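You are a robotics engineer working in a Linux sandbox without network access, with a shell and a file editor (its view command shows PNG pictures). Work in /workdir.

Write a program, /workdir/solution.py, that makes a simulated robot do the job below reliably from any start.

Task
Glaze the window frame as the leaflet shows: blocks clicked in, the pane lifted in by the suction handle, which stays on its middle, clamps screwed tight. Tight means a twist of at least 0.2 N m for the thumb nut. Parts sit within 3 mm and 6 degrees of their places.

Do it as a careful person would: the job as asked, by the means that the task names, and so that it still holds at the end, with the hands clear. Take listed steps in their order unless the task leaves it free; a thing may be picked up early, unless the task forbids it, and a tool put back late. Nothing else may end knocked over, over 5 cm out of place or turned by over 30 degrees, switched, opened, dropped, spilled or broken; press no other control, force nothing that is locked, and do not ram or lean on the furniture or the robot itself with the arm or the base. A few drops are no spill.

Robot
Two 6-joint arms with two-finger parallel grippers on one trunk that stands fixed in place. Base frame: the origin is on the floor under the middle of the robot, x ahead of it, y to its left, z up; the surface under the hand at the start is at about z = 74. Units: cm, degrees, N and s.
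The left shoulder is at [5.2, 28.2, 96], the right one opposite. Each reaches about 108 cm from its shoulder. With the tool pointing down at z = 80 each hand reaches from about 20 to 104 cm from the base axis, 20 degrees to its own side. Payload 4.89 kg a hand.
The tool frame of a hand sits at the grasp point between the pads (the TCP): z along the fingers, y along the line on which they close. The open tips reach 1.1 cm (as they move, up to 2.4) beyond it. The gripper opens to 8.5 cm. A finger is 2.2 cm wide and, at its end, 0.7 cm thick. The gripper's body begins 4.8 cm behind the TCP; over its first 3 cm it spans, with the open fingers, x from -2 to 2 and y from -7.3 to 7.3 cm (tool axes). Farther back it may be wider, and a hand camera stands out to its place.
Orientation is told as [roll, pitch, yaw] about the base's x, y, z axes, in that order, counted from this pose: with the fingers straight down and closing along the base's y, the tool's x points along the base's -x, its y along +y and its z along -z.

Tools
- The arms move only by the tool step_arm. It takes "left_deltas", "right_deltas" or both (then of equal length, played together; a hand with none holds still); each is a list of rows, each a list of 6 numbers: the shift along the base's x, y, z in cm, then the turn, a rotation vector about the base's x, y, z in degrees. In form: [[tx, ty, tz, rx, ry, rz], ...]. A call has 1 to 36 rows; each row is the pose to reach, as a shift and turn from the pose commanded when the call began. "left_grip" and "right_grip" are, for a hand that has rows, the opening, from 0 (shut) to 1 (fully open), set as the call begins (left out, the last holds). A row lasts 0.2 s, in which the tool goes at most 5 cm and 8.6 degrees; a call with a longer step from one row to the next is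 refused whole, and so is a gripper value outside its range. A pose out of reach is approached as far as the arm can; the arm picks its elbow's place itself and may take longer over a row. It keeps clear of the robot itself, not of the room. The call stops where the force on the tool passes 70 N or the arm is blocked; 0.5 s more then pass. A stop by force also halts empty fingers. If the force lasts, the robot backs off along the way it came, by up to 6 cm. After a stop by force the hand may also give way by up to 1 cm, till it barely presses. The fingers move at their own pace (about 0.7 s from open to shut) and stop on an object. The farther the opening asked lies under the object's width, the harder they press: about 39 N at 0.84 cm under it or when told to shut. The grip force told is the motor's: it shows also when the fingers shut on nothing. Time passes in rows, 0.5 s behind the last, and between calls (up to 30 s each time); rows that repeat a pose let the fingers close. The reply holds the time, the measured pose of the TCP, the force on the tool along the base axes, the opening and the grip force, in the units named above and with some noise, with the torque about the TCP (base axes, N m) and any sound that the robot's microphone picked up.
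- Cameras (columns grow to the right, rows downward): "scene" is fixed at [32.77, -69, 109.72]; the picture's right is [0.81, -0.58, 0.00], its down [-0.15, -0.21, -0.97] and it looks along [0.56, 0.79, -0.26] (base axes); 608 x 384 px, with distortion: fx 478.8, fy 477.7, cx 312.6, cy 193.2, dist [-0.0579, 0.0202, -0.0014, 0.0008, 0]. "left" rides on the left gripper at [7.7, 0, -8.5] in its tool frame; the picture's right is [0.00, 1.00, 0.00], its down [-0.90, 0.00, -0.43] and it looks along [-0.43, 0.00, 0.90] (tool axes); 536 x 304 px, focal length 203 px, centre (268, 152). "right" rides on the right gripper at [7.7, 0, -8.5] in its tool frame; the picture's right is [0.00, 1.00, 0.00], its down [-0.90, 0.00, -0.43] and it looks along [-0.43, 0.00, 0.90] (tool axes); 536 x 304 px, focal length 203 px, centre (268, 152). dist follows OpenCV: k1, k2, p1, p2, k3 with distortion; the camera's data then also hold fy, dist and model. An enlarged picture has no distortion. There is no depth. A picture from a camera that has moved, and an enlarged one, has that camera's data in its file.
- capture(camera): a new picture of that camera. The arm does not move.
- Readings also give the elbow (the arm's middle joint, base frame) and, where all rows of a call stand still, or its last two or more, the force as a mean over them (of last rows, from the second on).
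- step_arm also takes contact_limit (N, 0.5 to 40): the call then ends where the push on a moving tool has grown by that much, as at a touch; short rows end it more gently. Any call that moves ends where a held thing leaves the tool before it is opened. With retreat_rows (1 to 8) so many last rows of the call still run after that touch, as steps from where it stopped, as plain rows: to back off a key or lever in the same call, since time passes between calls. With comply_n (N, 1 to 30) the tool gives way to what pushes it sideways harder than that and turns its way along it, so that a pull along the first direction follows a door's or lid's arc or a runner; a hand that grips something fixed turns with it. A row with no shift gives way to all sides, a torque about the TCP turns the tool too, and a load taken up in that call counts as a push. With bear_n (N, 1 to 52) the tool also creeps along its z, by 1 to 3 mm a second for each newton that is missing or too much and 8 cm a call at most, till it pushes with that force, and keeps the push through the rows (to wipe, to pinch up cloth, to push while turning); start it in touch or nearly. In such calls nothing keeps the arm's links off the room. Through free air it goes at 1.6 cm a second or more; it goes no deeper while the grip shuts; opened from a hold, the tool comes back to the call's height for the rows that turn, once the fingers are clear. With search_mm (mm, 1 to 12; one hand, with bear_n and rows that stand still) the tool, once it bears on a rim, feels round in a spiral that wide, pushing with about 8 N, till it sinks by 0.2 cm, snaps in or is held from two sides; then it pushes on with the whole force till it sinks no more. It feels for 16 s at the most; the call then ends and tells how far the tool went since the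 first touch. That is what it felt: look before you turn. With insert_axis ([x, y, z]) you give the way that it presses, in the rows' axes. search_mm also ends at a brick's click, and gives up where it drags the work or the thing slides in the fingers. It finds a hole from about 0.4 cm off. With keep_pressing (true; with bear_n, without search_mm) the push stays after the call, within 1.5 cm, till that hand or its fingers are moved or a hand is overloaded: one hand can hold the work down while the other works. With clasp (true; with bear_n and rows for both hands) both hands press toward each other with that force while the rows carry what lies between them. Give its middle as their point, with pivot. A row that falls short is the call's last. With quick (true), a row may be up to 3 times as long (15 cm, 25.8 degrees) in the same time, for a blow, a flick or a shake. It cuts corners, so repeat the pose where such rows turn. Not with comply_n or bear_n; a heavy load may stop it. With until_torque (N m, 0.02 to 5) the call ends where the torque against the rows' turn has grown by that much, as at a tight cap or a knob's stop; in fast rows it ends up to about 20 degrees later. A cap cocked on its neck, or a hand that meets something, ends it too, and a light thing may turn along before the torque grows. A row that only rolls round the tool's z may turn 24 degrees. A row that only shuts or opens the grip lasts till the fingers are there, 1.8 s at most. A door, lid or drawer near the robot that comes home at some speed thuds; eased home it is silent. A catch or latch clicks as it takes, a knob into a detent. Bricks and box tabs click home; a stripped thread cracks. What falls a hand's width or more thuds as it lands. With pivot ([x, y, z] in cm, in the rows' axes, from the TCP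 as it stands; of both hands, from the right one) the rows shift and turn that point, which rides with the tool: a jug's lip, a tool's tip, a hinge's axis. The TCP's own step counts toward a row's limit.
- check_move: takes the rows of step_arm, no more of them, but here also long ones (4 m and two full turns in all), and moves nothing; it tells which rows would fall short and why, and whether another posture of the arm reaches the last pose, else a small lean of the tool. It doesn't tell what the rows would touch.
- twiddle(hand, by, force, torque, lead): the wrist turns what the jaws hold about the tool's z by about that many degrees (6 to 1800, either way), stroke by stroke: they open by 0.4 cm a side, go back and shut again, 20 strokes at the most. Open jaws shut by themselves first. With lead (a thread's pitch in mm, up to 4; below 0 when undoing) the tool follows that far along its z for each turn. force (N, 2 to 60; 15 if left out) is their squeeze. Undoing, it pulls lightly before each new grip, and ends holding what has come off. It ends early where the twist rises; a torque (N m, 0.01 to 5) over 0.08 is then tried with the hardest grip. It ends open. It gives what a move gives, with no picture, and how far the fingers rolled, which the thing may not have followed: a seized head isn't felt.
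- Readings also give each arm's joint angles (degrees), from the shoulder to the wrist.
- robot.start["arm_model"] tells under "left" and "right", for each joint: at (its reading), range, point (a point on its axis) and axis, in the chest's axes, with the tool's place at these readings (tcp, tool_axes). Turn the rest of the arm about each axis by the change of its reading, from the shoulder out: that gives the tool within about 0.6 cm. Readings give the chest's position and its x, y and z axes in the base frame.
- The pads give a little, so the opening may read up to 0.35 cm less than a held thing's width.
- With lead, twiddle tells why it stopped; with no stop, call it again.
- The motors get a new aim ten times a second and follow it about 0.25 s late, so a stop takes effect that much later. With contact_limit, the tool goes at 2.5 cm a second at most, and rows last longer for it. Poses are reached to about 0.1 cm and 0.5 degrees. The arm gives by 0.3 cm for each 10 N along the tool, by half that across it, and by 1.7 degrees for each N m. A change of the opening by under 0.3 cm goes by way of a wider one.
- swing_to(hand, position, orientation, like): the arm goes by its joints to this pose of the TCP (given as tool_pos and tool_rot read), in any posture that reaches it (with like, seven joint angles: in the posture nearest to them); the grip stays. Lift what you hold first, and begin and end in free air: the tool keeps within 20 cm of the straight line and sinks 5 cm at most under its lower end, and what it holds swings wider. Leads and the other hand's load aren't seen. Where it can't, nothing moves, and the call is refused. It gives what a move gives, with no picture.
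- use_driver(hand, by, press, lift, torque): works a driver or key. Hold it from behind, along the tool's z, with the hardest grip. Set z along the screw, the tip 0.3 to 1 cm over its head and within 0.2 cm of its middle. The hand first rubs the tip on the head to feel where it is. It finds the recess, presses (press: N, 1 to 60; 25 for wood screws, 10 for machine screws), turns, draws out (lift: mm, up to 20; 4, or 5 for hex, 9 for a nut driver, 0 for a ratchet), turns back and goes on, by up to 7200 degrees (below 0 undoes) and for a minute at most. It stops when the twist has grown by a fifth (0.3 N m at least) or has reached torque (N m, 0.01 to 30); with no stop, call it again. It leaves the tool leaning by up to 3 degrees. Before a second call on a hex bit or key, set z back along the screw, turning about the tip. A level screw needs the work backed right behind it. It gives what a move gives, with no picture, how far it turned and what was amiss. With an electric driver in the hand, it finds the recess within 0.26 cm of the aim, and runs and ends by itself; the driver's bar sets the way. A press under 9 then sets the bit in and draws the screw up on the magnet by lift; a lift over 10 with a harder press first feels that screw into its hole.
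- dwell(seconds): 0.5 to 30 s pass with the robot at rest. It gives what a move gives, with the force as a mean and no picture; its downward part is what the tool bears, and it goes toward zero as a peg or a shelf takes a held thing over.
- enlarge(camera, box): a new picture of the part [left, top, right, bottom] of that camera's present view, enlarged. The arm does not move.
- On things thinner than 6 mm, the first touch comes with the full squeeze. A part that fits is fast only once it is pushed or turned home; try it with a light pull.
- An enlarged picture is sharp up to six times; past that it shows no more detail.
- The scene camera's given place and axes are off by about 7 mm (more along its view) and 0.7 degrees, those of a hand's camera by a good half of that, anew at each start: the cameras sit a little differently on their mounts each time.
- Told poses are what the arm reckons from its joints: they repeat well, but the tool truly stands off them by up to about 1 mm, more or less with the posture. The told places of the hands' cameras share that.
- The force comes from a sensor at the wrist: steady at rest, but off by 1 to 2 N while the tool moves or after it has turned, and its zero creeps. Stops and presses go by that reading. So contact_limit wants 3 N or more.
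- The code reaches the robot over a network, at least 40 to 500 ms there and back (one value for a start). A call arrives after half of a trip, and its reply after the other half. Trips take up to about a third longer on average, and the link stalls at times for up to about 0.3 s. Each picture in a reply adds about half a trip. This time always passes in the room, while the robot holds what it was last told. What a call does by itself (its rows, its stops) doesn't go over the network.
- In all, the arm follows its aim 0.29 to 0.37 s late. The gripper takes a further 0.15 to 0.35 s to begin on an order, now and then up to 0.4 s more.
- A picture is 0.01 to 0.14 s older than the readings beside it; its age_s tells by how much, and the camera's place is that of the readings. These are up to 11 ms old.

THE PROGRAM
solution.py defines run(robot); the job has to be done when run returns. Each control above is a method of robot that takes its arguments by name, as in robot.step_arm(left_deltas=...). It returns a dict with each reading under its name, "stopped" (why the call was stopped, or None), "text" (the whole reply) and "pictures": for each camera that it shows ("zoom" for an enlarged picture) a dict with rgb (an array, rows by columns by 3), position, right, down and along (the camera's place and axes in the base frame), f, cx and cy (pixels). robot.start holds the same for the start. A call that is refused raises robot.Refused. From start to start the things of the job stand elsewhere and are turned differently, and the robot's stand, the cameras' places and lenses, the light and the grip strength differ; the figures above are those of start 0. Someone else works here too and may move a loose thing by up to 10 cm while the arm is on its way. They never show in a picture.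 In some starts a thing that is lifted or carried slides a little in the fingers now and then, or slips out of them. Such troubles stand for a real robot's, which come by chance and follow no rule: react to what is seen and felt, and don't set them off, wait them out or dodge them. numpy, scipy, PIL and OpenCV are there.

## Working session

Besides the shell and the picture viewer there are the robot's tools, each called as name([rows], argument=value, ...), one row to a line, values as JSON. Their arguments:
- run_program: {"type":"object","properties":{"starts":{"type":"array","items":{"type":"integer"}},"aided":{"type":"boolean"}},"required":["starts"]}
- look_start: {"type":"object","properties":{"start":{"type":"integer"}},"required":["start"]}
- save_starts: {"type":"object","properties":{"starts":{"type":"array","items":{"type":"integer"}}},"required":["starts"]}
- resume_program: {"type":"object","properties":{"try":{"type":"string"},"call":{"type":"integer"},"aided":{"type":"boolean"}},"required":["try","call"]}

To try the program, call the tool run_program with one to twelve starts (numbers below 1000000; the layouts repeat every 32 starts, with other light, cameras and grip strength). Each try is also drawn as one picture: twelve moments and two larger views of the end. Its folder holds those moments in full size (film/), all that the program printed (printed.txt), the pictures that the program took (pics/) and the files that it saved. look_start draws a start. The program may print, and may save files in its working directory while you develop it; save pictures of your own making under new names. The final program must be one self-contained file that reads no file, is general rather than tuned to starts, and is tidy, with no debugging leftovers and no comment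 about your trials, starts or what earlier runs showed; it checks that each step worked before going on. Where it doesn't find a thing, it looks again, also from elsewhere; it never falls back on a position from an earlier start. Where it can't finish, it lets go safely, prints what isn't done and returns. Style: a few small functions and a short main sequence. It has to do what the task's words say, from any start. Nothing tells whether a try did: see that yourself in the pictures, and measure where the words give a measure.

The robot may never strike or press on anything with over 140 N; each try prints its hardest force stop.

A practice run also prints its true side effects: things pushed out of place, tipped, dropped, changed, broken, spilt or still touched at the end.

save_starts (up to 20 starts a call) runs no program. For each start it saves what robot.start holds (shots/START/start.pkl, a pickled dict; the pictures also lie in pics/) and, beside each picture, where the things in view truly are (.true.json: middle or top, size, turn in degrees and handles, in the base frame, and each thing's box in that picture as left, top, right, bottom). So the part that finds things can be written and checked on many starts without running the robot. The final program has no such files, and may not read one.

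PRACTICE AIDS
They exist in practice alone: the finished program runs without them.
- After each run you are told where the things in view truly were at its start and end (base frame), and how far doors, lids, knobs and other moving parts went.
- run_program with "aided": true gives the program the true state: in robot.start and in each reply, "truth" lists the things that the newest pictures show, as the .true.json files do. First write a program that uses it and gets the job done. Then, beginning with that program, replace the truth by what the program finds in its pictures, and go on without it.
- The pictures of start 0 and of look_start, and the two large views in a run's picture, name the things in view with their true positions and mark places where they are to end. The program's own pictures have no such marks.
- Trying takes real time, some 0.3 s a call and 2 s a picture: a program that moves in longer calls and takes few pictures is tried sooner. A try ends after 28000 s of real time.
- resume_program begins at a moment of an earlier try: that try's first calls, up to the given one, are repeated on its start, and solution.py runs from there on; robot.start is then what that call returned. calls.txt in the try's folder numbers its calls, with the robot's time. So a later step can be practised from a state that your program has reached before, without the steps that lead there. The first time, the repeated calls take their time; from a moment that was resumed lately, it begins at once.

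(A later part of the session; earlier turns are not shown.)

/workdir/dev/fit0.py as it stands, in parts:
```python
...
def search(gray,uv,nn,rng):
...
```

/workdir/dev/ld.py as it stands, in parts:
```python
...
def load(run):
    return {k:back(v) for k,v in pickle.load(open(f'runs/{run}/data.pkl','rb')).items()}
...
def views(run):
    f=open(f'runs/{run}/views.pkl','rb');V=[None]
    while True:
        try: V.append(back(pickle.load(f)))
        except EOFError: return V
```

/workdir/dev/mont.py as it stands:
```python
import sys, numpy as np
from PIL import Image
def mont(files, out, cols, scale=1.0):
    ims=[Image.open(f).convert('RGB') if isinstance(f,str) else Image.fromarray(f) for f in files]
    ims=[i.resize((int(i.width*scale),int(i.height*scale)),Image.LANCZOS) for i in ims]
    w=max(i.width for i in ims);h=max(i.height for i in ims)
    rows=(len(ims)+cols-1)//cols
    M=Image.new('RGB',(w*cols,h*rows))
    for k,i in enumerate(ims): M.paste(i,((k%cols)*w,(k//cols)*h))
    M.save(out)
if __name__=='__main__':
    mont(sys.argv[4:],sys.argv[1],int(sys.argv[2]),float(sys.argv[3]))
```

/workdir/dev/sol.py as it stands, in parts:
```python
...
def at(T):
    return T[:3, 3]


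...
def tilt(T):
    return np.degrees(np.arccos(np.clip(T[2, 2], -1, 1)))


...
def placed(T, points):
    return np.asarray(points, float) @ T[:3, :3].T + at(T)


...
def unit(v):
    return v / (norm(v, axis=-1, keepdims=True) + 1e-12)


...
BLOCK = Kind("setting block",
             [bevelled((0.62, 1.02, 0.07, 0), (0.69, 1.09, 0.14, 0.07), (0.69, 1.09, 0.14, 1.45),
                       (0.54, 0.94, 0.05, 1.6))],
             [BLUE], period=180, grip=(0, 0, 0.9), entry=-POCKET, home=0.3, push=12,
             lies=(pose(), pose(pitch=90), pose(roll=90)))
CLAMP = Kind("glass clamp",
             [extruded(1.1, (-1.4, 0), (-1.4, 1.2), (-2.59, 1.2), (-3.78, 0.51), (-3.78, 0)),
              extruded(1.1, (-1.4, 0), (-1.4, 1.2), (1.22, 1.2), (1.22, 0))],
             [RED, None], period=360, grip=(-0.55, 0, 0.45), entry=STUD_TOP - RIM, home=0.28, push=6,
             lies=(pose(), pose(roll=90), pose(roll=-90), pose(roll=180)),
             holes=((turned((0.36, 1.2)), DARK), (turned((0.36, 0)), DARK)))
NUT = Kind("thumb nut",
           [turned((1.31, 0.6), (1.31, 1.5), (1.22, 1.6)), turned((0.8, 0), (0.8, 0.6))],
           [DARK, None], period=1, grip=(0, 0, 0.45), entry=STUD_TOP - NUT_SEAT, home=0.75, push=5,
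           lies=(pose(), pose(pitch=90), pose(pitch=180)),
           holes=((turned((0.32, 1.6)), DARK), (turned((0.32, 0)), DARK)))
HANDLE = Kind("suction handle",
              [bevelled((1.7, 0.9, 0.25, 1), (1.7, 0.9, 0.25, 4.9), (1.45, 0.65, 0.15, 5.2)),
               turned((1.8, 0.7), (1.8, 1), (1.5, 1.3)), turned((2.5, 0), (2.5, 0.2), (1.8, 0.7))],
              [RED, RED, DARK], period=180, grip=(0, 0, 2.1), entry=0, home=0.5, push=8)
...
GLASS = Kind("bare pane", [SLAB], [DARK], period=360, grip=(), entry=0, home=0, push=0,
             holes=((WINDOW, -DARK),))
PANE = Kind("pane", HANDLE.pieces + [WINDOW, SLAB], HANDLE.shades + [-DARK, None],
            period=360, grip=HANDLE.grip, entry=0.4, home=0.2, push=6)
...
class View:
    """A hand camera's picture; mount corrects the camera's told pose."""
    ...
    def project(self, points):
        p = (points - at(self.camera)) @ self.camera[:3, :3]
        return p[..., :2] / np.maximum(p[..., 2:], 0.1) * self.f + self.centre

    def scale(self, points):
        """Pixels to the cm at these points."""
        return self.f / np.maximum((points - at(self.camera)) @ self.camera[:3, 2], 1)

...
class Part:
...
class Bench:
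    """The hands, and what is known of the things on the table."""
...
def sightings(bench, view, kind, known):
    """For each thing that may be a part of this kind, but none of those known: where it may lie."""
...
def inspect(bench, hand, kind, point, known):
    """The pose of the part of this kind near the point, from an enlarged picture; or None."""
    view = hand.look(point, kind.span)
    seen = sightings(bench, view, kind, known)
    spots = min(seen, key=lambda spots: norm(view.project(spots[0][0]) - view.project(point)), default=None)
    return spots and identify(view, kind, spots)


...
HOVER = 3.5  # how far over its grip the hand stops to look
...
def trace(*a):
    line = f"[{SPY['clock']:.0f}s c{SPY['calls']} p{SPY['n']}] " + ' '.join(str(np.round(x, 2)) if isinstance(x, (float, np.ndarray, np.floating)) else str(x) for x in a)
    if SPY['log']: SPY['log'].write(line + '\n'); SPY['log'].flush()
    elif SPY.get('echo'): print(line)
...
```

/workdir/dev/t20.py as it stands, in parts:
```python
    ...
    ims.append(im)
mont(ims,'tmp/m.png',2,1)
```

run_program(starts=[32,33,34,36,37,39,41,42,43,44], aided=true)

```text
start 32: the program ran to its end; ended at 431 s after 253 calls; force stops 0; side effects: none; picture: runs/017_start32/film.png
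truly, at the start (base frame, cm): black-edged pane middle [84.5, 41.3, 78.7], turned -90.0 degrees; suction handle middle [68.4, 34.9, 76.9], turned 173.0 degrees; glass clamp middle [91.8, -17.5, 74.6], turned 155.0 degrees; glass clamp middle [78.7, -20.2, 74.6], turned -83.0 degrees; glass clamp middle [101.4, -15.8, 74.6], turned 76.0 degrees; glass clamp middle [99.4, -24.9, 74.6], turned -61.0 degrees; setting block middle [78.9, -9.5, 74.8], turned -10.0 degrees; thumb nut middle [92.7, -31.7, 74.8], turned -56.0 degrees; setting block middle [63.8, 0.2, 74.8], turned -22.0 degrees; thumb nut middle [87.8, -24.2, 74.8], turned -86.0 degrees; setting block middle [73.9, -12.3, 74.8], turned -62.0 degrees; thumb nut middle [62.0, -11.8, 74.8], turned 69.0 degrees; setting block middle [86.7, -14.9, 74.8], turned 145.0 degrees; thumb nut middle [78.1, -31.5, 74.8], turned 63.0 degrees
truly, at the end (base frame, cm): black-edged pane middle [80.5, 10.4, 78.0], turned -90.0 degrees; suction handle middle [80.5, 11.0, 80.8], turned -90.0 degrees; glass clamp middle [72.0, 5.0, 79.7], turned -90.0 degrees; glass clamp middle [89.0, 15.6, 79.7], turned 90.0 degrees; glass clamp middle [85.1, 7.6, 78.8], turned 39.0 degrees; glass clamp middle [78.1, 6.7, 78.8], turned -86.0 degrees; setting block middle [78.9, -9.5, 74.8], turned -10.0 degrees; thumb nut middle [70.8, 5.0, 81.7], turned 139.0 degrees; setting block middle [63.8, 0.2, 74.8], turned -22.0 degrees; thumb nut middle [71.7, 9.7, 79.9], turned -101.0 degrees; setting block middle [73.9, -12.3, 74.8], turned -62.0 degrees; thumb nut middle [90.2, 15.6, 81.7], turned -98.0 degrees; setting block middle [86.5, -15.6, 74.8], turned 146.0 degrees; thumb nut middle [92.3, -2.7, 75.6], turned -71.0 degrees; leaflet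 middle [113.4, 20.8, 87.3], turned -100.0 degrees
Beginning this step anew: stopped in row 11 (right hand): the held thing left the tool; the commanded pose is now the measured one
clock 430.7 calls 253 pics 113 cpu 31

start 33: the program ran to its end; ended at 410 s after 216 calls; force stops 0; side effects: none; picture: runs/017_start33/film.png
truly, at the start (base frame, cm): black-edged pane middle [84.5, 31.3, 78.7], turned -90.0 degrees; suction handle middle [64.2, 28.0, 76.9], turned -115.0 degrees; glass clamp middle [92.2, -23.1, 74.6], turned -130.0 degrees; glass clamp middle [84.3, -28.9, 74.6], turned 65.0 degrees; glass clamp middle [83.9, -38.6, 74.6], turned 115.0 degrees; glass clamp middle [91.0, -45.3, 74.6], turned -22.0 degrees; setting block middle [71.6, -19.2, 74.8], turned 145.0 degrees; thumb nut middle [85.6, -20.6, 74.8], turned -93.0 degrees; setting block middle [62.7, -13.3, 74.8], turned -111.0 degrees; thumb nut middle [63.9, -24.5, 74.8], turned 17.0 degrees; setting block middle [75.8, -22.0, 74.8], turned -15.0 degrees; thumb nut middle [69.8, -52.5, 74.8], turned 45.0 degrees; setting block middle [69.8, -33.3, 74.8], turned -134.0 degrees; thumb nut middle [72.3, -38.7, 74.8], turned -120.0 degrees
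truly, at the end (base frame, cm): black-edged pane middle [80.5, 0.4, 78.0], turned -90.0 degrees; suction handle middle [80.5, 0.9, 80.9], turned -90.0 degrees; glass clamp middle [85.2, -2.8, 78.8], turned -167.0 degrees; glass clamp middle [72.0, -5.0, 79.7], turned -90.0 degrees; glass clamp middle [88.8, 5.6, 79.7], turned 90.0 degrees; glass clamp middle [72.1, 5.7, 79.7], turned -89.0 degrees; setting block middle [71.6, -19.2, 74.8], turned 145.0 degrees; thumb nut middle [70.8, -5.0, 81.7], turned 92.0 degrees; setting block middle [62.7, -13.3, 74.8], turned -111.0 degrees; thumb nut middle [90.2, 5.6, 81.7], turned 97.0 degrees; setting block middle [75.8, -22.0, 74.8], turned -15.0 degrees; thumb nut middle [88.0, -8.3, 79.9], turned 149.0 degrees; setting block middle [69.8, -33.3, 74.8], turned -134.0 degrees; thumb nut middle [71.9, 1.0, 79.9], turned -66.0 degrees; leaflet middle [112.9, -3.6, 87.3], turned -75.0 degrees
clock 409.7 calls 216 pics 95 cpu 22

start 34: the program ran to its end; ended at 401 s after 234 calls; force stops 0; side effects: none; picture: runs/017_start34/film.png
truly, at the start (base frame, cm): black-edged pane middle [89.5, 31.3, 78.7], turned -90.0 degrees; suction handle middle [68.6, 17.7, 76.6], turned 63.0 degrees; glass clamp middle [106.8, -13.8, 74.6], turned -56.0 degrees; glass clamp middle [90.3, -34.3, 74.6], turned -127.0 degrees; glass clamp middle [94.7, -23.4, 74.6], turned -141.0 degrees; glass clamp middle [103.6, -31.0, 74.6], turned 73.0 degrees; setting block middle [86.9, -22.3, 74.8], turned 49.0 degrees; thumb nut middle [74.8, -23.2, 74.8], turned 34.0 degrees; setting block middle [80.6, -21.7, 74.8], turned -2.0 degrees; thumb nut middle [78.9, -37.5, 74.8], turned -21.0 degrees; setting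 block middle [67.5, -20.0, 74.8], turned 120.0 degrees; thumb nut middle [67.9, -15.3, 74.8], turned 123.0 degrees; setting block middle [77.5, -28.3, 74.8], turned -101.0 degrees; thumb nut middle [84.5, -47.3, 74.8], turned 157.0 degrees
truly, at the end (base frame, cm): black-edged pane middle [85.5, 0.4, 78.0], turned -90.0 degrees; suction handle middle [85.5, 0.9, 80.8], turned 90.0 degrees; glass clamp middle [77.1, 5.6, 79.7], turned -88.0 degrees; glass clamp middle [77.1, -5.0, 79.7], turned -90.0 degrees; glass clamp middle [87.8, -2.4, 78.8], turned 110.0 degrees; glass clamp middle [93.8, 5.7, 79.7], turned 90.0 degrees; setting block middle [86.9, -22.3, 74.8], turned 49.0 degrees; thumb nut middle [88.3, -10.1, 79.9], turned 71.0 degrees; setting block middle [80.6, -21.7, 74.8], turned -2.0 degrees; thumb nut middle [76.3, -2.5, 79.9], turned 134.0 degrees; setting block middle [67.5, -20.0, 74.8], turned 120.0 degrees; thumb nut middle [92.5, -1.3, 79.3], turned -160.0 degrees; setting block middle [77.5, -28.3, 74.8], turned -101.0 degrees; thumb nut middle [76.7, -9.1, 79.9], turned -27.0 degrees; leaflet middle [109.9, 11.9, 87.3], turned -88.0 degrees
clock 400.7 calls 234 pics 98 cpu 32

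start 36: the program ran to its end; ended at 433 s after 222 calls; force stops 0; side effects: none; picture: runs/017_start36/film.png
truly, at the start (base frame, cm): black-edged pane middle [84.5, 31.3, 78.7], turned -90.0 degrees; suction handle middle [62.9, 17.2, 76.6], turned -171.0 degrees; glass clamp middle [91.9, -21.3, 74.6], turned -124.0 degrees; glass clamp middle [85.0, -28.0, 74.6], turned 85.0 degrees; glass clamp middle [97.0, -29.9, 74.6], turned -74.0 degrees; glass clamp middle [83.6, -34.7, 74.6], turned 60.0 degrees; setting block middle [85.9, -22.7, 74.8], turned -85.0 degrees; thumb nut middle [58.9, -9.1, 74.8], turned 62.0 degrees; setting block middle [63.2, -14.5, 74.8], turned -123.0 degrees; thumb nut middle [62.1, -21.0, 74.8], turned 120.0 degrees; setting block middle [73.4, -25.5, 74.8], turned 111.0 degrees; thumb nut middle [77.8, -18.5, 74.8], turned 108.0 degrees; setting block middle [72.9, -20.7, 74.8], turned -116.0 degrees; thumb nut middle [100.8, -36.1, 74.8], turned 6.0 degrees
truly, at the end (base frame, cm): black-edged pane middle [80.6, 0.4, 78.0], turned -90.0 degrees; suction handle middle [80.6, 0.9, 80.8], turned -90.0 degrees; glass clamp middle [89.5, -6.1, 79.7], turned 71.0 degrees; glass clamp middle [88.9, 5.5, 79.7], turned 90.0 degrees; glass clamp middle [72.1, 5.6, 79.7], turned -91.0 degrees; glass clamp middle [72.1, -5.1, 79.7], turned -90.0 degrees; setting block middle [85.9, -22.7, 74.8], turned -85.0 degrees; thumb nut middle [58.9, -9.1, 74.8], turned 62.0 degrees; setting block middle [63.2, -14.5, 74.8], turned -123.0 degrees; thumb nut middle [86.8, 2.4, 79.0], turned -171.0 degrees; setting block middle [73.4, -25.5, 74.8], turned 111.0 degrees; thumb nut middle [85.6, -7.2, 79.3],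 turned 159.0 degrees; setting block middle [72.9, -20.7, 74.8], turned -116.0 degrees; thumb nut middle [70.8, 5.6, 81.7], turned -154.0 degrees; leaflet middle [109.5, -5.1, 87.3], turned -89.0 degrees
clock 433.1 calls 222 pics 101 cpu 21

start 37: the program ran to its end; ended at 230 s after 156 calls; force stops 0; side effects: none; picture: runs/017_start37/film.png
truly, at the start (base frame, cm): black-edged pane middle [89.5, 41.3, 78.7], turned -90.0 degrees; suction handle middle [70.8, 32.6, 76.8], turned -84.0 degrees; glass clamp middle [95.6, -15.7, 74.6], turned 177.0 degrees; glass clamp middle [87.2, -12.1, 74.6], turned -79.0 degrees; glass clamp middle [97.0, -25.7, 74.6], turned -68.0 degrees; glass clamp middle [89.9, -24.2, 74.6], turned -40.0 degrees; setting block middle [80.9, -10.7, 74.8], turned 161.0 degrees; thumb nut middle [102.1, -6.7, 74.8], turned -56.0 degrees; setting block middle [68.0, 2.3, 74.8], turned -6.0 degrees; thumb nut middle [75.3, -34.6, 74.8], turned 72.0 degrees; setting block middle [70.0, -14.0, 74.8], turned -129.0 degrees; thumb nut middle [81.3, -27.0, 74.8], turned 72.0 degrees; setting block middle [74.7, -19.2, 74.8], turned -119.0 degrees; thumb nut middle [66.7, -23.6, 74.8], turned -179.0 degrees
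truly, at the end (base frame, cm): black-edged pane middle [89.7, 41.3, 78.7], turned -89.0 degrees; suction handle middle [86.8, 39.0, 81.5], turned 30.0 degrees; glass clamp middle [95.6, -15.7, 74.6], turned 177.0 degrees; glass clamp middle [87.2, -12.1, 74.6], turned -79.0 degrees; glass clamp middle [97.0, -25.7, 74.6], turned -68.0 degrees; glass clamp middle [89.9, -24.2, 74.6], turned -40.0 degrees; setting block middle [80.6, -3.4, 79.9], turned 127.0 degrees; thumb nut middle [102.1, -6.7, 74.8], turned -56.0 degrees; setting block middle [87.9, 10.6, 75.5], turned 2.0 degrees; thumb nut middle [75.3, -34.6, 74.8], turned 72.0 degrees; setting block middle [91.8, 6.1, 78.6], turned -84.0 degrees; thumb nut middle [81.3, -27.0, 74.8], turned 72.0 degrees; setting block middle [85.2, 15.3, 75.5], turned -75.0 degrees; thumb nut middle [66.7, -23.6, 74.8], turned -179.0 degrees; leaflet middle [114.2, 19.6, 87.3], turned -96.0 degrees
clock 230.2 calls 156 pics 76 cpu 13

start 39: the program crashed; ended at 193 s after 110 calls; force stops 0; side effects: none; picture: runs/017_start39/film.png
truly, at the start (base frame, cm): black-edged pane middle [84.5, 36.3, 78.7], turned -90.0 degrees; suction handle middle [63.9, 19.4, 76.6], turned -47.0 degrees; glass clamp middle [91.0, -17.2, 74.6], turned 94.0 degrees; glass clamp middle [93.8, -25.4, 74.6], turned 7.0 degrees; glass clamp middle [82.3, -23.0, 74.6], turned -120.0 degrees; glass clamp middle [92.1, -39.4, 74.6], turned -137.0 degrees; setting block middle [79.5, -16.6, 74.8], turned 116.0 degrees; thumb nut middle [71.9, -30.6, 74.8], turned 108.0 degrees; setting block middle [74.1, -13.9, 74.8], turned 128.0 degrees; thumb nut middle [76.3, -41.3, 74.8], turned -151.0 degrees; setting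 block middle [65.0, -25.0, 74.8], turned -109.0 degrees; thumb nut middle [63.3, -15.3, 74.8], turned 54.0 degrees; setting block middle [68.1, -16.3, 74.8], turned -110.0 degrees; thumb nut middle [65.8, -35.1, 74.8], turned 138.0 degrees
truly, at the end (base frame, cm): black-edged pane middle [80.5, 5.4, 78.0], turned -90.0 degrees; suction handle middle [80.5, 6.0, 80.8], turned 90.0 degrees; glass clamp middle [88.9, 10.7, 79.7], turned 90.0 degrees; glass clamp middle [91.1, -21.9, 74.6], turned 32.0 degrees; glass clamp middle [72.2, 0.0, 79.7], turned -90.0 degrees; glass clamp middle [89.1, -4.1, 79.7], turned 52.0 degrees; setting block middle [79.5, -16.6, 74.8], turned 116.0 degrees; thumb nut middle [71.9, -30.6, 74.8], turned 108.0 degrees; setting block middle [74.1, -13.9, 74.8], turned 128.0 degrees; thumb nut middle [76.3, -41.3, 74.8], turned -151.0 degrees; setting block middle [65.0, -25.0, 74.8], turned -109.0 degrees; thumb nut middle [63.3, -15.3, 74.8], turned 54.0 degrees; setting block middle [68.1, -16.3, 74.8], turned -110.0 degrees; thumb nut middle [65.8, -35.1, 74.8], turned 138.0 degrees; leaflet middle [117.0, 10.5, 87.3], turned -94.0 degrees
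Traceback (most recent call last):
  File "solution.py", line 1192, in run
    try: bench.travel(h, raised(target, kind.entry + 1.2) @ inv(h.held))
         ~~~~~~~~~~~~^^^^^^^^^^^^^^^^^^^^^^^^^^^^^^^^^^^^^^^^^^^^^^^^^^^
  File "solution.py", line 666, in travel
    stopped = hand.move(way[0], *way[::1 if hand.part else 2], way[-1], way[-1], goal,
  File "solution.py", line 558, in move
    stopped = self.step(path[i:i + 36], **options)
  File "solution.py", line 1190, in step
    old(poses[:k]); old((poses[k:] + [poses[-1]] * 5)[:5], opening=h.width + 0.6)
                    ~~~^^^^^^^^^^^^^^^^^^^^^^^^^^^^^^^^^^^^^^^^^^^^^^^^^^^^^^^^^^
  File "solution.py", line 507, in step
    stopped = self.note(self.robot.step_arm(**options))
                        ~~~~~~~~~~~~~~~~~~~^^^^^^^^^^^
  File "solution.py", line 1146, in step_arm
    return s.r.step_arm(**k)
           ~~~~~~~~~~~~^^^^^
Refused: row 1 steps farther than a row can; nothing moved

start 41: the program ran to its end; ended at 245 s after 153 calls; force stops 0; side effects: none; picture: runs/017_start41/film.png
truly, at the start (base frame, cm): black-edged pane middle [84.5, 31.3, 78.7], turned -90.0 degrees; suction handle middle [65.5, 27.8, 76.9], turned -30.0 degrees; glass clamp middle [84.1, -22.9, 74.6], turned -38.0 degrees; glass clamp middle [85.6, -31.6, 74.6], turned 111.0 degrees; glass clamp middle [100.9, -36.6, 74.6], turned 0.0 degrees; glass clamp middle [80.9, -41.3, 74.6], turned 24.0 degrees; setting block middle [73.0, -20.9, 74.8], turned 139.0 degrees; thumb nut middle [66.0, -35.8, 74.8], turned 123.0 degrees; setting block middle [66.5, -25.3, 74.8], turned -40.0 degrees; thumb nut middle [94.5, -18.1, 74.8], turned 127.0 degrees; setting block middle [77.8, -22.8, 74.8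], turned 73.0 degrees; thumb nut middle [71.3, -51.5, 74.8], turned -155.0 degrees; setting block middle [79.8, -35.0, 74.8], turned 90.0 degrees; thumb nut middle [65.7, -18.2, 74.8], turned 77.0 degrees
truly, at the end (base frame, cm): black-edged pane middle [86.7, 31.5, 78.7], turned -89.0 degrees; suction handle middle [84.6, 31.8, 81.5], turned 79.0 degrees; glass clamp middle [84.1, -22.9, 74.6], turned -38.0 degrees; glass clamp middle [85.6, -31.6, 74.6], turned 111.0 degrees; glass clamp middle [100.9, -36.6, 74.6], turned 0.0 degrees; glass clamp middle [80.9, -41.3, 74.6], turned 24.0 degrees; setting block middle [74.8, 5.6, 78.2], turned 90.0 degrees; thumb nut middle [66.0, -35.8, 74.8], turned 123.0 degrees; setting block middle [80.1, -0.3, 75.5], turned -80.0 degrees; thumb nut middle [94.5, -18.1, 74.8], turned 127.0 degrees; setting block middle [72.2, -21.0, 74.8], turned 87.0 degrees; thumb nut middle [71.3, -51.5, 74.8], turned -155.0 degrees; setting block middle [84.8, -9.9, 79.9], turned 92.0 degrees; thumb nut middle [65.7, -18.2, 74.8], turned 77.0 degrees; leaflet middle [111.6, -0.6, 87.3], turned -98.0 degrees
clock 245.1 calls 153 pics 78 cpu 13

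start 42: the program ran to its end; ended at 414 s after 259 calls; force stops 0; side effects: none; picture: runs/017_start42/film.png
truly, at the start (base frame, cm): black-edged pane middle [84.5, 31.3, 78.7], turned -90.0 degrees; suction handle middle [62.5, 14.9, 76.6], turned 19.0 degrees; glass clamp middle [93.7, -19.0, 74.6], turned 54.0 degrees; glass clamp middle [82.5, -33.7, 74.6], turned 157.0 degrees; glass clamp middle [103.1, -34.7, 74.6], turned 162.0 degrees; glass clamp middle [89.6, -48.4, 74.6], turned -180.0 degrees; setting block middle [76.9, -19.7, 74.8], turned -84.0 degrees; thumb nut middle [81.0, -43.7, 74.8], turned 88.0 degrees; setting block middle [82.4, -22.0, 74.8], turned -45.0 degrees; thumb nut middle [69.7, -26.7, 74.8], turned 128.0 degrees; setting block middle [62.7, -31.1, 74.8], turned -67.0 degrees; thumb nut middle [63.4, -4.6, 74.8], turned 136.0 degrees; setting block middle [77.0, -30.8, 74.8], turned 90.0 degrees; thumb nut middle [62.6, -15.8, 74.8], turned 1.0 degrees
truly, at the end (base frame, cm): black-edged pane middle [80.5, 0.4, 78.0], turned -90.0 degrees; suction handle middle [80.5, 0.9, 80.8], turned 90.0 degrees; glass clamp middle [88.9, 5.6, 79.7], turned 90.0 degrees; glass clamp middle [86.8, 2.6, 79.4], turned 70.0 degrees; glass clamp middle [83.3, -4.0, 79.3], turned 75.0 degrees; glass clamp middle [72.2, -5.0, 79.7], turned -90.0 degrees; setting block middle [76.9, -19.7, 74.8], turned -84.0 degrees; thumb nut middle [70.8, -5.0, 81.7], turned -83.0 degrees; setting block middle [82.4, -22.0, 74.8], turned -45.0 degrees; thumb nut middle [75.0, 5.7, 79.0], turned -132.0 degrees; setting block middle [62.7, -31.1, 74.8], turned -67.0 degrees; thumb nut middle [90.2, 5.6, 81.7], turned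 -167.0 degrees; setting block middle [77.0, -30.8, 74.8], turned 90.0 degrees; thumb nut middle [82.5, -7.7, 79.5], turned -103.0 degrees; leaflet middle [109.8, 7.8, 87.3], turned -95.0 degrees
Beginning this step anew: the glass clamp slipped out of the fingers
clock 413.8 calls 259 pics 119 cpu 29

start 43: the program ran to its end; ended at 421 s after 214 calls; force stops 0; side effects: none; picture: runs/017_start43/film.png
truly, at the start (base frame, cm): black-edged pane middle [84.5, 26.3, 78.7], turned -90.0 degrees; suction handle middle [61.3, 13.7, 76.6], turned 79.0 degrees; glass clamp middle [91.6, -24.0, 74.6], turned 73.0 degrees; glass clamp middle [86.8, -37.8, 74.6], turned 8.0 degrees; glass clamp middle [97.3, -45.0, 74.6], turned 178.0 degrees; glass clamp middle [81.2, -48.4, 74.6], turned -123.0 degrees; setting block middle [79.0, -25.7, 74.8], turned -103.0 degrees; thumb nut middle [68.8, -37.7, 74.8], turned 50.0 degrees; setting block middle [75.4, -24.3, 74.8], turned 80.0 degrees; thumb nut middle [63.3, -4.3, 74.8], turned -127.0 degrees; setting block middle [70.4, -30.6, 74.8], turned 179.0 degrees; thumb nut middle [62.8, -17.9, 74.8], turned 128.0 degrees; setting block middle [89.7, -29.4, 74.8], turned 116.0 degrees; thumb nut middle [78.0, -41.4, 74.8], turned 163.0 degrees
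truly, at the end (base frame, cm): black-edged pane middle [80.6, -4.7, 78.0], turned -90.0 degrees; suction handle middle [80.6, -4.0, 80.8], turned 91.0 degrees; glass clamp middle [60.8, 8.1, 75.1], turned -149.0 degrees; glass clamp middle [72.1, -10.1, 79.7], turned -90.0 degrees; glass clamp middle [91.5, -20.1, 75.4], turned 119.0 degrees; glass clamp middle [88.8, 0.6, 79.7], turned 90.0 degrees; setting block middle [79.0, -25.7, 74.8], turned -103.0 degrees; thumb nut middle [84.4, -16.1, 79.9], turned 122.0 degrees; setting block middle [75.4, -24.3, 74.8], turned 80.0 degrees; thumb nut middle [61.0, 3.8, 74.8], turned -130.0 degrees; setting block middle [70.4, -30.6, 74.8], turned 179.0 degrees; thumb nut middle [90.2, -5.3, 80.4], turned -72.0 degrees; setting block middle [89.7, -29.4, 74.8], turned 116.0 degrees; thumb nut middle [78.0, -41.4, 74.8], turned 163.0 degrees
clock 420.9 calls 214 pics 100 cpu 27

start 44: the program ran to its end; ended at 383 s after 225 calls; force stops 0; side effects: none; picture: runs/017_start44/film.png
truly, at the start (base frame, cm): black-edged pane middle [84.5, 31.3, 78.7], turned -90.0 degrees; suction handle middle [70.5, 19.8, 76.6], turned 104.0 degrees; glass clamp middle [95.4, -23.6, 74.6], turned -171.0 degrees; glass clamp middle [100.9, -31.2, 74.6], turned -154.0 degrees; glass clamp middle [98.0, -39.2, 74.6], turned -66.0 degrees; glass clamp middle [90.9, -53.9, 74.6], turned -128.0 degrees; setting block middle [76.3, -20.6, 74.8], turned -123.0 degrees; thumb nut middle [64.9, -36.4, 74.8], turned 107.0 degrees; setting block middle [71.9, -25.4, 74.8], turned 124.0 degrees; thumb nut middle [65.3, -23.1, 74.8], turned 117.0 degrees; setting block middle [79.6, -33.3, 74.8], turned -103.0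 degrees; thumb nut middle [84.8, -37.1, 74.8], turned 6.0 degrees; setting block middle [90.1, -34.3, 74.8], turned 42.0 degrees; thumb nut middle [86.9, -24.6, 74.8], turned -40.0 degrees
truly, at the end (base frame, cm): black-edged pane middle [80.6, 0.3, 78.0], turned -90.0 degrees; suction handle middle [80.5, 0.9, 80.8], turned -90.0 degrees; glass clamp middle [88.8, 5.6, 79.7], turned 90.0 degrees; glass clamp middle [94.8, -25.9, 74.6], turned -167.0 degrees; glass clamp middle [76.3, -5.8, 78.8], turned 177.0 degrees; glass clamp middle [72.0, -5.0, 79.7], turned -92.0 degrees; setting block middle [76.3, -20.6, 74.8], turned -123.0 degrees; thumb nut middle [90.2, -3.0, 81.7], turned -164.0 degrees; setting block middle [71.9, -25.4, 74.8], turned 124.0 degrees; thumb nut middle [84.9, -0.9, 79.0], turned 176.0 degrees; setting block middle [79.6, -33.3, 74.8], turned -103.0 degrees; thumb nut middle [74.1, -2.4, 79.3], turned 121.0 degrees; setting block middle [87.4, -41.4, 74.8], turned 46.0 degrees; thumb nut middle [70.8, -5.0, 81.7], turned 133.0 degrees; leaflet middle [109.2, 0.1, 87.3], turned -90.0 degrees
clock 383.0 calls 225 pics 95 cpu 24
```

```bash
cd /workdir && cat > dev/fall.py <<'E'
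from ld import *
import types,re,ast
KINDS={k.name:k for k in(BLOCK,CLAMP,NUT,HANDLE,GLASS,PANE)}
RUNS=[f'017_start{s}' for s in (32,33,34,36,37,41,42,43,44)]
def case(run):
    V=views(run);d=pickle.load(open(f'runs/{run}/bench.pkl','rb'))
    b=Bench(types.SimpleNamespace(start=pickle.load(open('shots/0/start.pkl','rb'))))
    b.frame,b.stand,b.leaflet=d['frame'],d['stand'],d['leaflet']
    b.parts=[Part(KINDS[n],T,f) for n,T,f in d['parts']]
    L=open(f'runs/{run}/trace.txt').read().split('\n');Z={}
    first=[int(re.search(r' p(\d+)\]',l)[1]) for l in L if 'LOOKOUTS' in l][0]+1
    for l in L:
        m=re.search(r' p(\d+)\] (ZOOM|HOVER) ([a-z ]+) (\[.*\]) (\S+) (\S+)',l)
        if m: Z[int(m[1])]=dict(tag=m[2],kind=KINDS[m[3]],c=np.array(ast.literal_eval(m[4])),yaw=float(m[5]),tilt=float(m[6]),view=V[int(m[1])],i=int(m[1]),run=run,bench=b)
    wide=[V[i] for i in range(first,len(V)) if i not in Z]
    return b,wide,list(Z.values()),d['things']
E
cat > dev/t22.py <<'E'
from fall import *
ims=[]
for r in RUNS:
    b,wide,Z,th=case(r)
    for t in th:
        if t['name']!=sys.argv[1] or t['centre'][2]<75 : continue
        z=[z for z in Z if norm(z['c']-t['centre'])<.5]
        z=[q for q in z if q['tag']=='ZOOM']
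        z=sorted(z,key=lambda q:-unit(at(q['view'].camera)-q['c'])[2])[:1]
        for q in z:
            v=q['view'];c=v.project(q['c']);k=200/(v.scale(q['c'])*(5.5 if q['kind'] in(NUT,BLOCK) else 8))
            im=cv2.warpAffine(v.rgb,np.array([[k,0,100-k*c[0]],[0,k,100-k*c[1]]]),(200,200))
            im=(255*(np.clip(im,0,255)/255)**.7).astype(np.uint8)
            ims.append(cv2.putText(im,f"{r[-2:]}/{q['i']} t{q['tilt']:.0f}",(3,14),0,.5,(255,255,0),1))
mont(ims,'tmp/m.png',7,1)
E
python3 dev/t22.py 'thumb nut'; cp tmp/m.png tmp/m1.png; python3 dev/t22.py 'glass clamp'
```

```text
(no output)
```

View /workdir/tmp/m1.png

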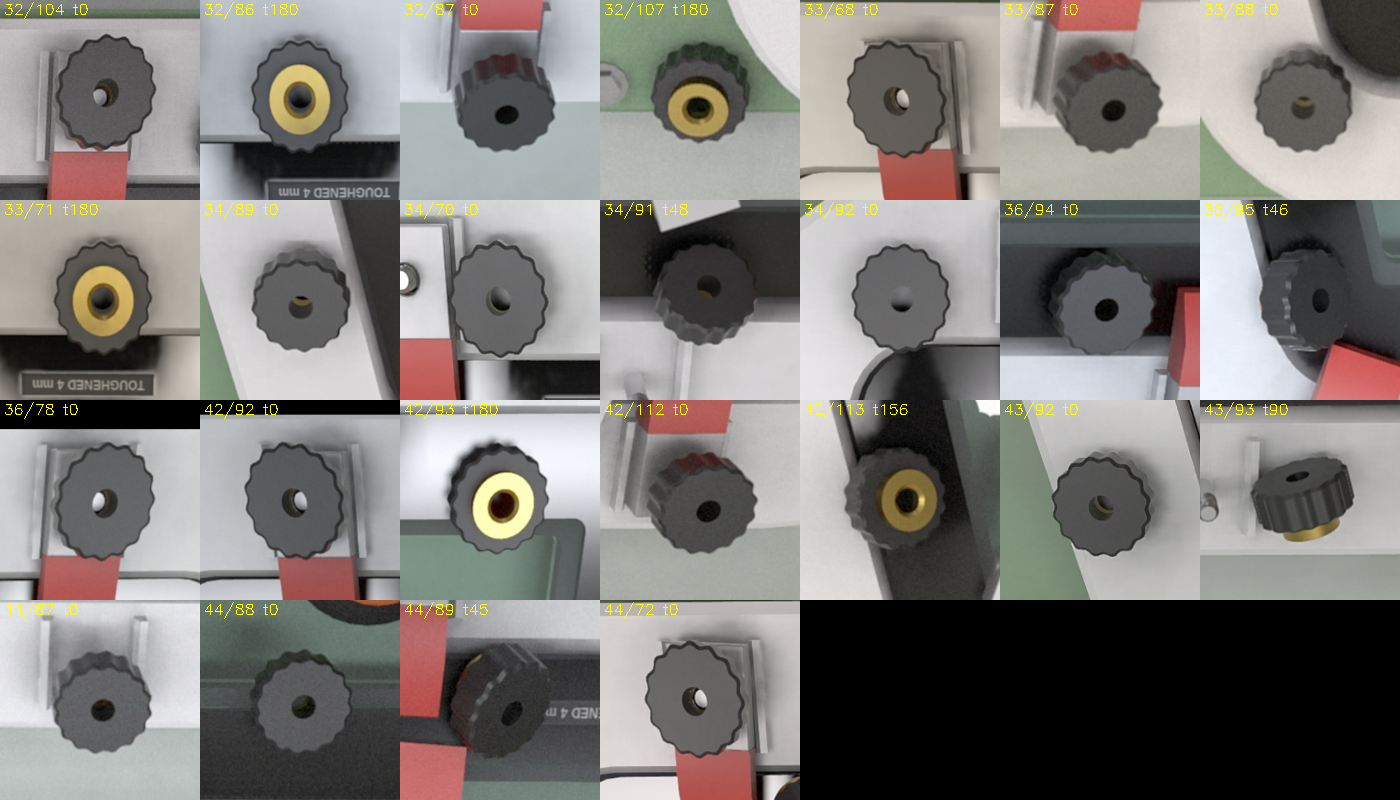

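View /workdir/tmp/m.png

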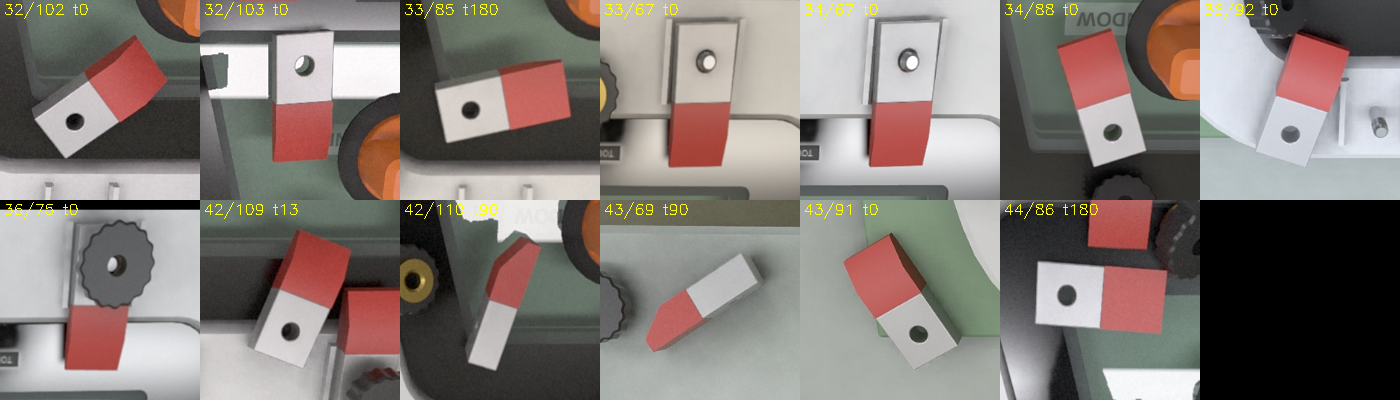

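```bash
cd /workdir && cat > dev/t23.py <<'E'
from fall import *
import sol
from multiprocessing import Pool
class H:
    def __init__(s,v): s.v=v
    def look(s,*a): return s.v
def crop(v,p,span):
    o=View.__new__(View);o.__dict__.update(v.__dict__);k=min(304/(2*span*v.scale(p)),6);c=v.project(p)
    M=np.array([[k,0,268-k*c[0]],[0,k,152-k*c[1]]]);o.rgb=cv2.warpAffine(v.rgb,M,(536,304),flags=cv2.INTER_CUBIC,borderMode=cv2.BORDER_REPLICATE)
    o.clear=cv2.warpAffine(v.clear,M,(536,304));o.f=v.f*k;o.centre=v.centre*k+M[:,2];return o
def err(z,T):
    if T is None: return '  -   '
    return f"{norm(placed(T,z['kind'].middle)-z['c']):.1f}/{tilt(T):.0f}".ljust(6)
def one(r):
    b,wide,Z,th=case(r);out=[];names=sys.argv[1:]
    b.parts=[p for p in b.parts if p.fitted or p.kind is GLASS]
    S={n:[list(sightings(b,w,KINDS[n],b.parts)) for w in wide] for n in {t['name'] for t in th} if n.split()[-1] in names}
    for t in th:
        if t['name'] not in S: continue
        k=KINDS[t['name']];c=np.array(t['centre']);line=f"{r[-2:]} {k.name.split()[-1]:5s} {str((c-at(b.frame)).round(1)):20s} t{t['tilt']:<4}"
        for z in [z for z in Z if norm(z['c']-c)<.5]:
            if z['tag']=='HOVER': line+=' |H '+err(z,inspect(b,H(z['view']),k,c,b.parts))+f" {z['i']}";continue
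            w=[i for i,w in enumerate(wide) if norm(at(w.camera)-at(z['view'].camera))<.3][0]
            near=[s for s in S[k.name][w] if norm(wide[w].project(s[0][0])-wide[w].project(c))<1.6*wide[w].scale(c)]
            line+=' '+('*' if near else ' ')+err(z,inspect(b,H(z['view']),k,near[0][0][0] if near else c,b.parts))
        out.append(line)
    for n in S:
        k=KINDS[n];cnt=0
        for w,L in zip(wide,S[n]):
            for s in L:
                if any(t['name']==n and norm(w.project(s[0][0])-w.project(np.array(t['centre'])))<2.2*w.scale(s[0][0]) for t in th+list(w.truth)): continue
                cnt+=1;T=inspect(b,H(crop(w,s[0][0],k.span)),k,s[0][0],b.parts)
                if T is not None and not any(t['name']==n and norm(placed(T,k.middle)-t['centre'])<2 for t in th): out.append(f'   FALSE {n} {(at(T)-at(b.frame)).round(1)} t{tilt(T):.0f}')
        out.append(f'   {n}: {cnt} false candidates')
    return '\n'.join(out)
if __name__=='__main__':
    with Pool(2) as P: print('\n'.join(filter(None,P.map(one,RUNS))))
E
export OMP_NUM_THREADS=1; time python3 dev/t23.py nut clamp block handle
```

```text
32 clamp [ 4.7 -2.4  1. ]     t0       -       -       -       -       -       -    |H   -    108
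32 clamp [-2.3 -3.3  1. ]     t0       -    *  -       -       -       -    |H   -    109
32 nut   [-9.6 -5.   3.9]     t0       -       -    *  -       -    *0.8/3  |H   -    110
32 nut   [-8.7 -0.3  2.1]     t180     -       -    *  -       -     4.8/3  |H   -    111
32 nut   [9.8 5.6 3.9]        t0    *1.2/106 *  -    *  -       -    *0.5/88 *0.5/1  |H   -    112
32 nut   [ 11.9 -12.7  -2.2]  t180   0.6/0     -    *  -       -    *  -    *0.5/67 |H   -    113
   glass clamp: 0 false candidates
   thumb nut: 0 false candidates
33 clamp [ 4.7 -2.8  1. ]     t180     -       -       -       -       -       -    |H   -    90
33 clamp [-8.4  5.7  1.9]     t0    *  -    *  -    *0.1/0  *  -     0.1/0  |H 0.0/0  91
33 nut   [-9.7 -5.   3.9]     t0       -       -    *  -       -    |H   -    92
33 nut   [9.7 5.6 3.9]        t0    *  -    *  -    *0.4/0     -    *  -    *  -    |H   -    93
33 nut   [ 7.5 -8.3  2.1]     t0       -       -       -       -       -       -    |H   -    94
33 nut   [-8.6  1.   2.1]     t180     -       -    *  -       -       -    |H   -    95
   glass clamp: 0 false candidates
   thumb nut: 0 false candidates
34 clamp [-8.4  5.6  1.9]     t0    *  -    *  -    *0.1/0  *  -    *2.0/20 |H 0.1/0  93
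34 clamp [ 2.3 -2.4  1. ]     t0       -       -    *2.4/180    -       -       -    |H   -    94
34 nut   [  2.8 -10.1   2.1]  t0       -    *0.1/0  *0.1/0     -     0.0/0     -    *0.1/0  |H   -    95
34 nut   [-9.2 -2.5  2.1]     t0       -       -    *  -       -     0.1/0  |H   -    96
34 nut   [ 7.  -1.3  1.5]     t48      -       -       -       -       -       -    |H   -    97
34 nut   [-8.8 -9.1  2.1]     t0       -       -       -       -       -    |H   -    98
   glass clamp: 0 false candidates
   thumb nut: 6 false candidates
36 clamp [ 9.  -6.1  1.9]     t0    *  -    *5.2/180 *2.6/180 *2.7/180 *  -    *2.4/0  |H 2.6/180 96
36 clamp [-8.4  5.6  1.9]     t0       -       -    *0.1/0     -     1.9/15 |H 0.7/19 97
36 nut   [-21.6  -9.1  -3. ]  t0       -       -       -    |H   -    98
36 nut   [6.3 2.4 1.2]        t0       -       -       -       -       -       -    |H   -    99
36 nut   [ 5.1 -7.2  1.5]     t46      -       -       -       -       -       -    |H   -    100
36 nut   [-9.7  5.6  3.9]     t0       -       -    *  -       -    |H   -    101
   glass clamp: 1 false candidates
   thumb nut: 2 false candidates
37 handle [ 1.3 29.1  3.7]     t0    *0.3/0  *  -    *0.2/0  *  -    *  -    |H 0.3/0  72
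37 block [ -4.9 -13.3   2.1]  t0    *0.1/0  *0.1/0  *0.0/0  *0.1/0  *0.1/0  |H 0.1/0  73
37 block [ 2.4  0.7 -2.3]     t90   *0.1/90 *0.1/90 *0.1/90 *0.1/90 *0.1/90 *0.1/90 |H 0.1/90 74
37 block [ 6.3 -3.8  0.8]     t0    *0.1/0  *0.1/0  *0.1/0  *0.1/0  *0.2/0  *0.1/0  |H 0.1/0  75
37 block [-0.3  5.4 -2.3]     t90   *0.0/90 *0.1/90 *0.0/90 *0.4/80 *0.1/0  *0.1/90 |H   -    76
   setting block: 0 false candidates
   suction handle: 9 false candidates
41 handle [ 4.1 31.8  3.7]     t0    *  -    *  -    *  -    *  -       -    |H 0.2/0  74
41 block [-5.7  5.6  0.4]     t22   *0.0/23 *3.2/20 *0.6/12 *0.5/0  *0.5/0  |H 0.4/16 75
41 block [-0.4 -0.3 -2.3]     t90   *0.2/90 *0.1/90 *0.1/90 *0.1/90 *0.2/0  *0.2/5  |H 0.1/90 76
41 block [ -8.3 -21.   -3. ]  t0    *0.1/0  *0.1/0  *0.0/0  *0.1/0  *0.1/0  |H 0.1/0  77
41 block [ 4.3 -9.9  2.1]     t0    *0.1/0  *0.1/0  *0.1/0  *0.1/0  *0.1/0  *0.1/0  |H 0.1/0  78
   setting block: 0 false candidates
   suction handle: 13 false candidates
42 clamp [6.3 2.7 1.6]        t13      -       -       -       -       -       -    |H   -    114
42 clamp [ 2.8 -3.9  1.5]     t90      -       -       -       -       -       -    |H   -    115
42 nut   [-9.7 -4.9  3.9]     t0       -       -    *  -       -    |H   -    116
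42 nut   [-5.5  5.8  1.2]     t180     -       -       -       -       -    |H   -    117
42 nut   [9.7 5.7 3.9]        t0    *1.4/106 *  -    *  -       -    *  -    *  -    |H   -    118
42 nut   [ 2.  -7.6  1.7]     t156     -       -       -       -       -    |H   -    119
   glass clamp: 1 false candidates
   thumb nut: 1 false candidates
43 clamp [-19.8  13.   -2.7]  t90   *  -    *0.1/90 *  -    |H   -    95
43 clamp [ 10.9 -15.2  -2.4]  t0    *1.1/0  *  -    *0.2/0     -    *  -    *0.9/0  |H 0.2/0  96
43 nut   [  3.8 -11.2   2.1]  t0    *0.2/0  *0.3/0  *0.2/0  *0.2/0  *0.1/0  |H 0.2/0  97
43 nut   [-19.6   8.7  -3. ]  t0    *0.1/0  *0.1/0  *  -    |H 0.1/0  98
43 nut   [ 9.6 -0.4  2.6]     t90   *0.5/90 *0.3/90 *0.2/90 *0.3/90 *0.3/90 *0.1/90 |H 0.1/90 99
43 nut   [ -2.6 -36.5  -3. ]  t0    *0.2/0  *0.3/0  *0.2/0  *0.2/0  |H 0.1/0  100
   glass clamp: 0 false candidates
   thumb nut: 6 false candidates
44 clamp [ 14.3 -25.8  -3.2]  t0     0.2/0  *0.1/0  *0.1/0  *0.1/0  |H 0.1/0  90
44 clamp [-4.2 -5.7  1. ]     t180     -       -       -       -       -    |H   -    91
44 nut   [ 9.7 -2.9  3.9]     t0    *  -    *  -    *0.5/1  *  -    *0.4/77 *0.4/0  |H 0.1/1  92
44 nut   [ 4.4 -0.8  1.2]     t0       -       -       -       -       -       -    |H   -    93
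44 nut   [-6.4 -2.3  1.5]     t45      -       -       -       -       -    |H   -    94
44 nut   [-9.7 -4.9  3.9]     t0       -       -    *  -       -    |H   -    95
   glass clamp: 0 false candidates
   thumb nut: 0 false candidates
real	0m57.562s
user	1m51.382s
sys	0m1.364s
```

```bash
cd /workdir && cat > dev/t24.py <<'E'
from fall import *
ims=[]
for r in ['017_start33','017_start34','017_start36','017_start44']:
    b,wide,Z,th=case(r)
    for w in (wide[2],wide[5],wide[6]):
        c=w.project(at(b.frame));k=400/(w.scale(at(b.frame))*36)
        im=cv2.warpAffine(w.rgb,np.array([[k,0,200-k*c[0]],[0,k,170-k*c[1]]]),(400,340),flags=cv2.INTER_CUBIC)
        ims.append((255*(np.clip(im,0,255)/255)**.6).astype(np.uint8))
mont(ims,'tmp/m.png',3,1)
E
python3 dev/t24.py
```

```text
(no output)
```

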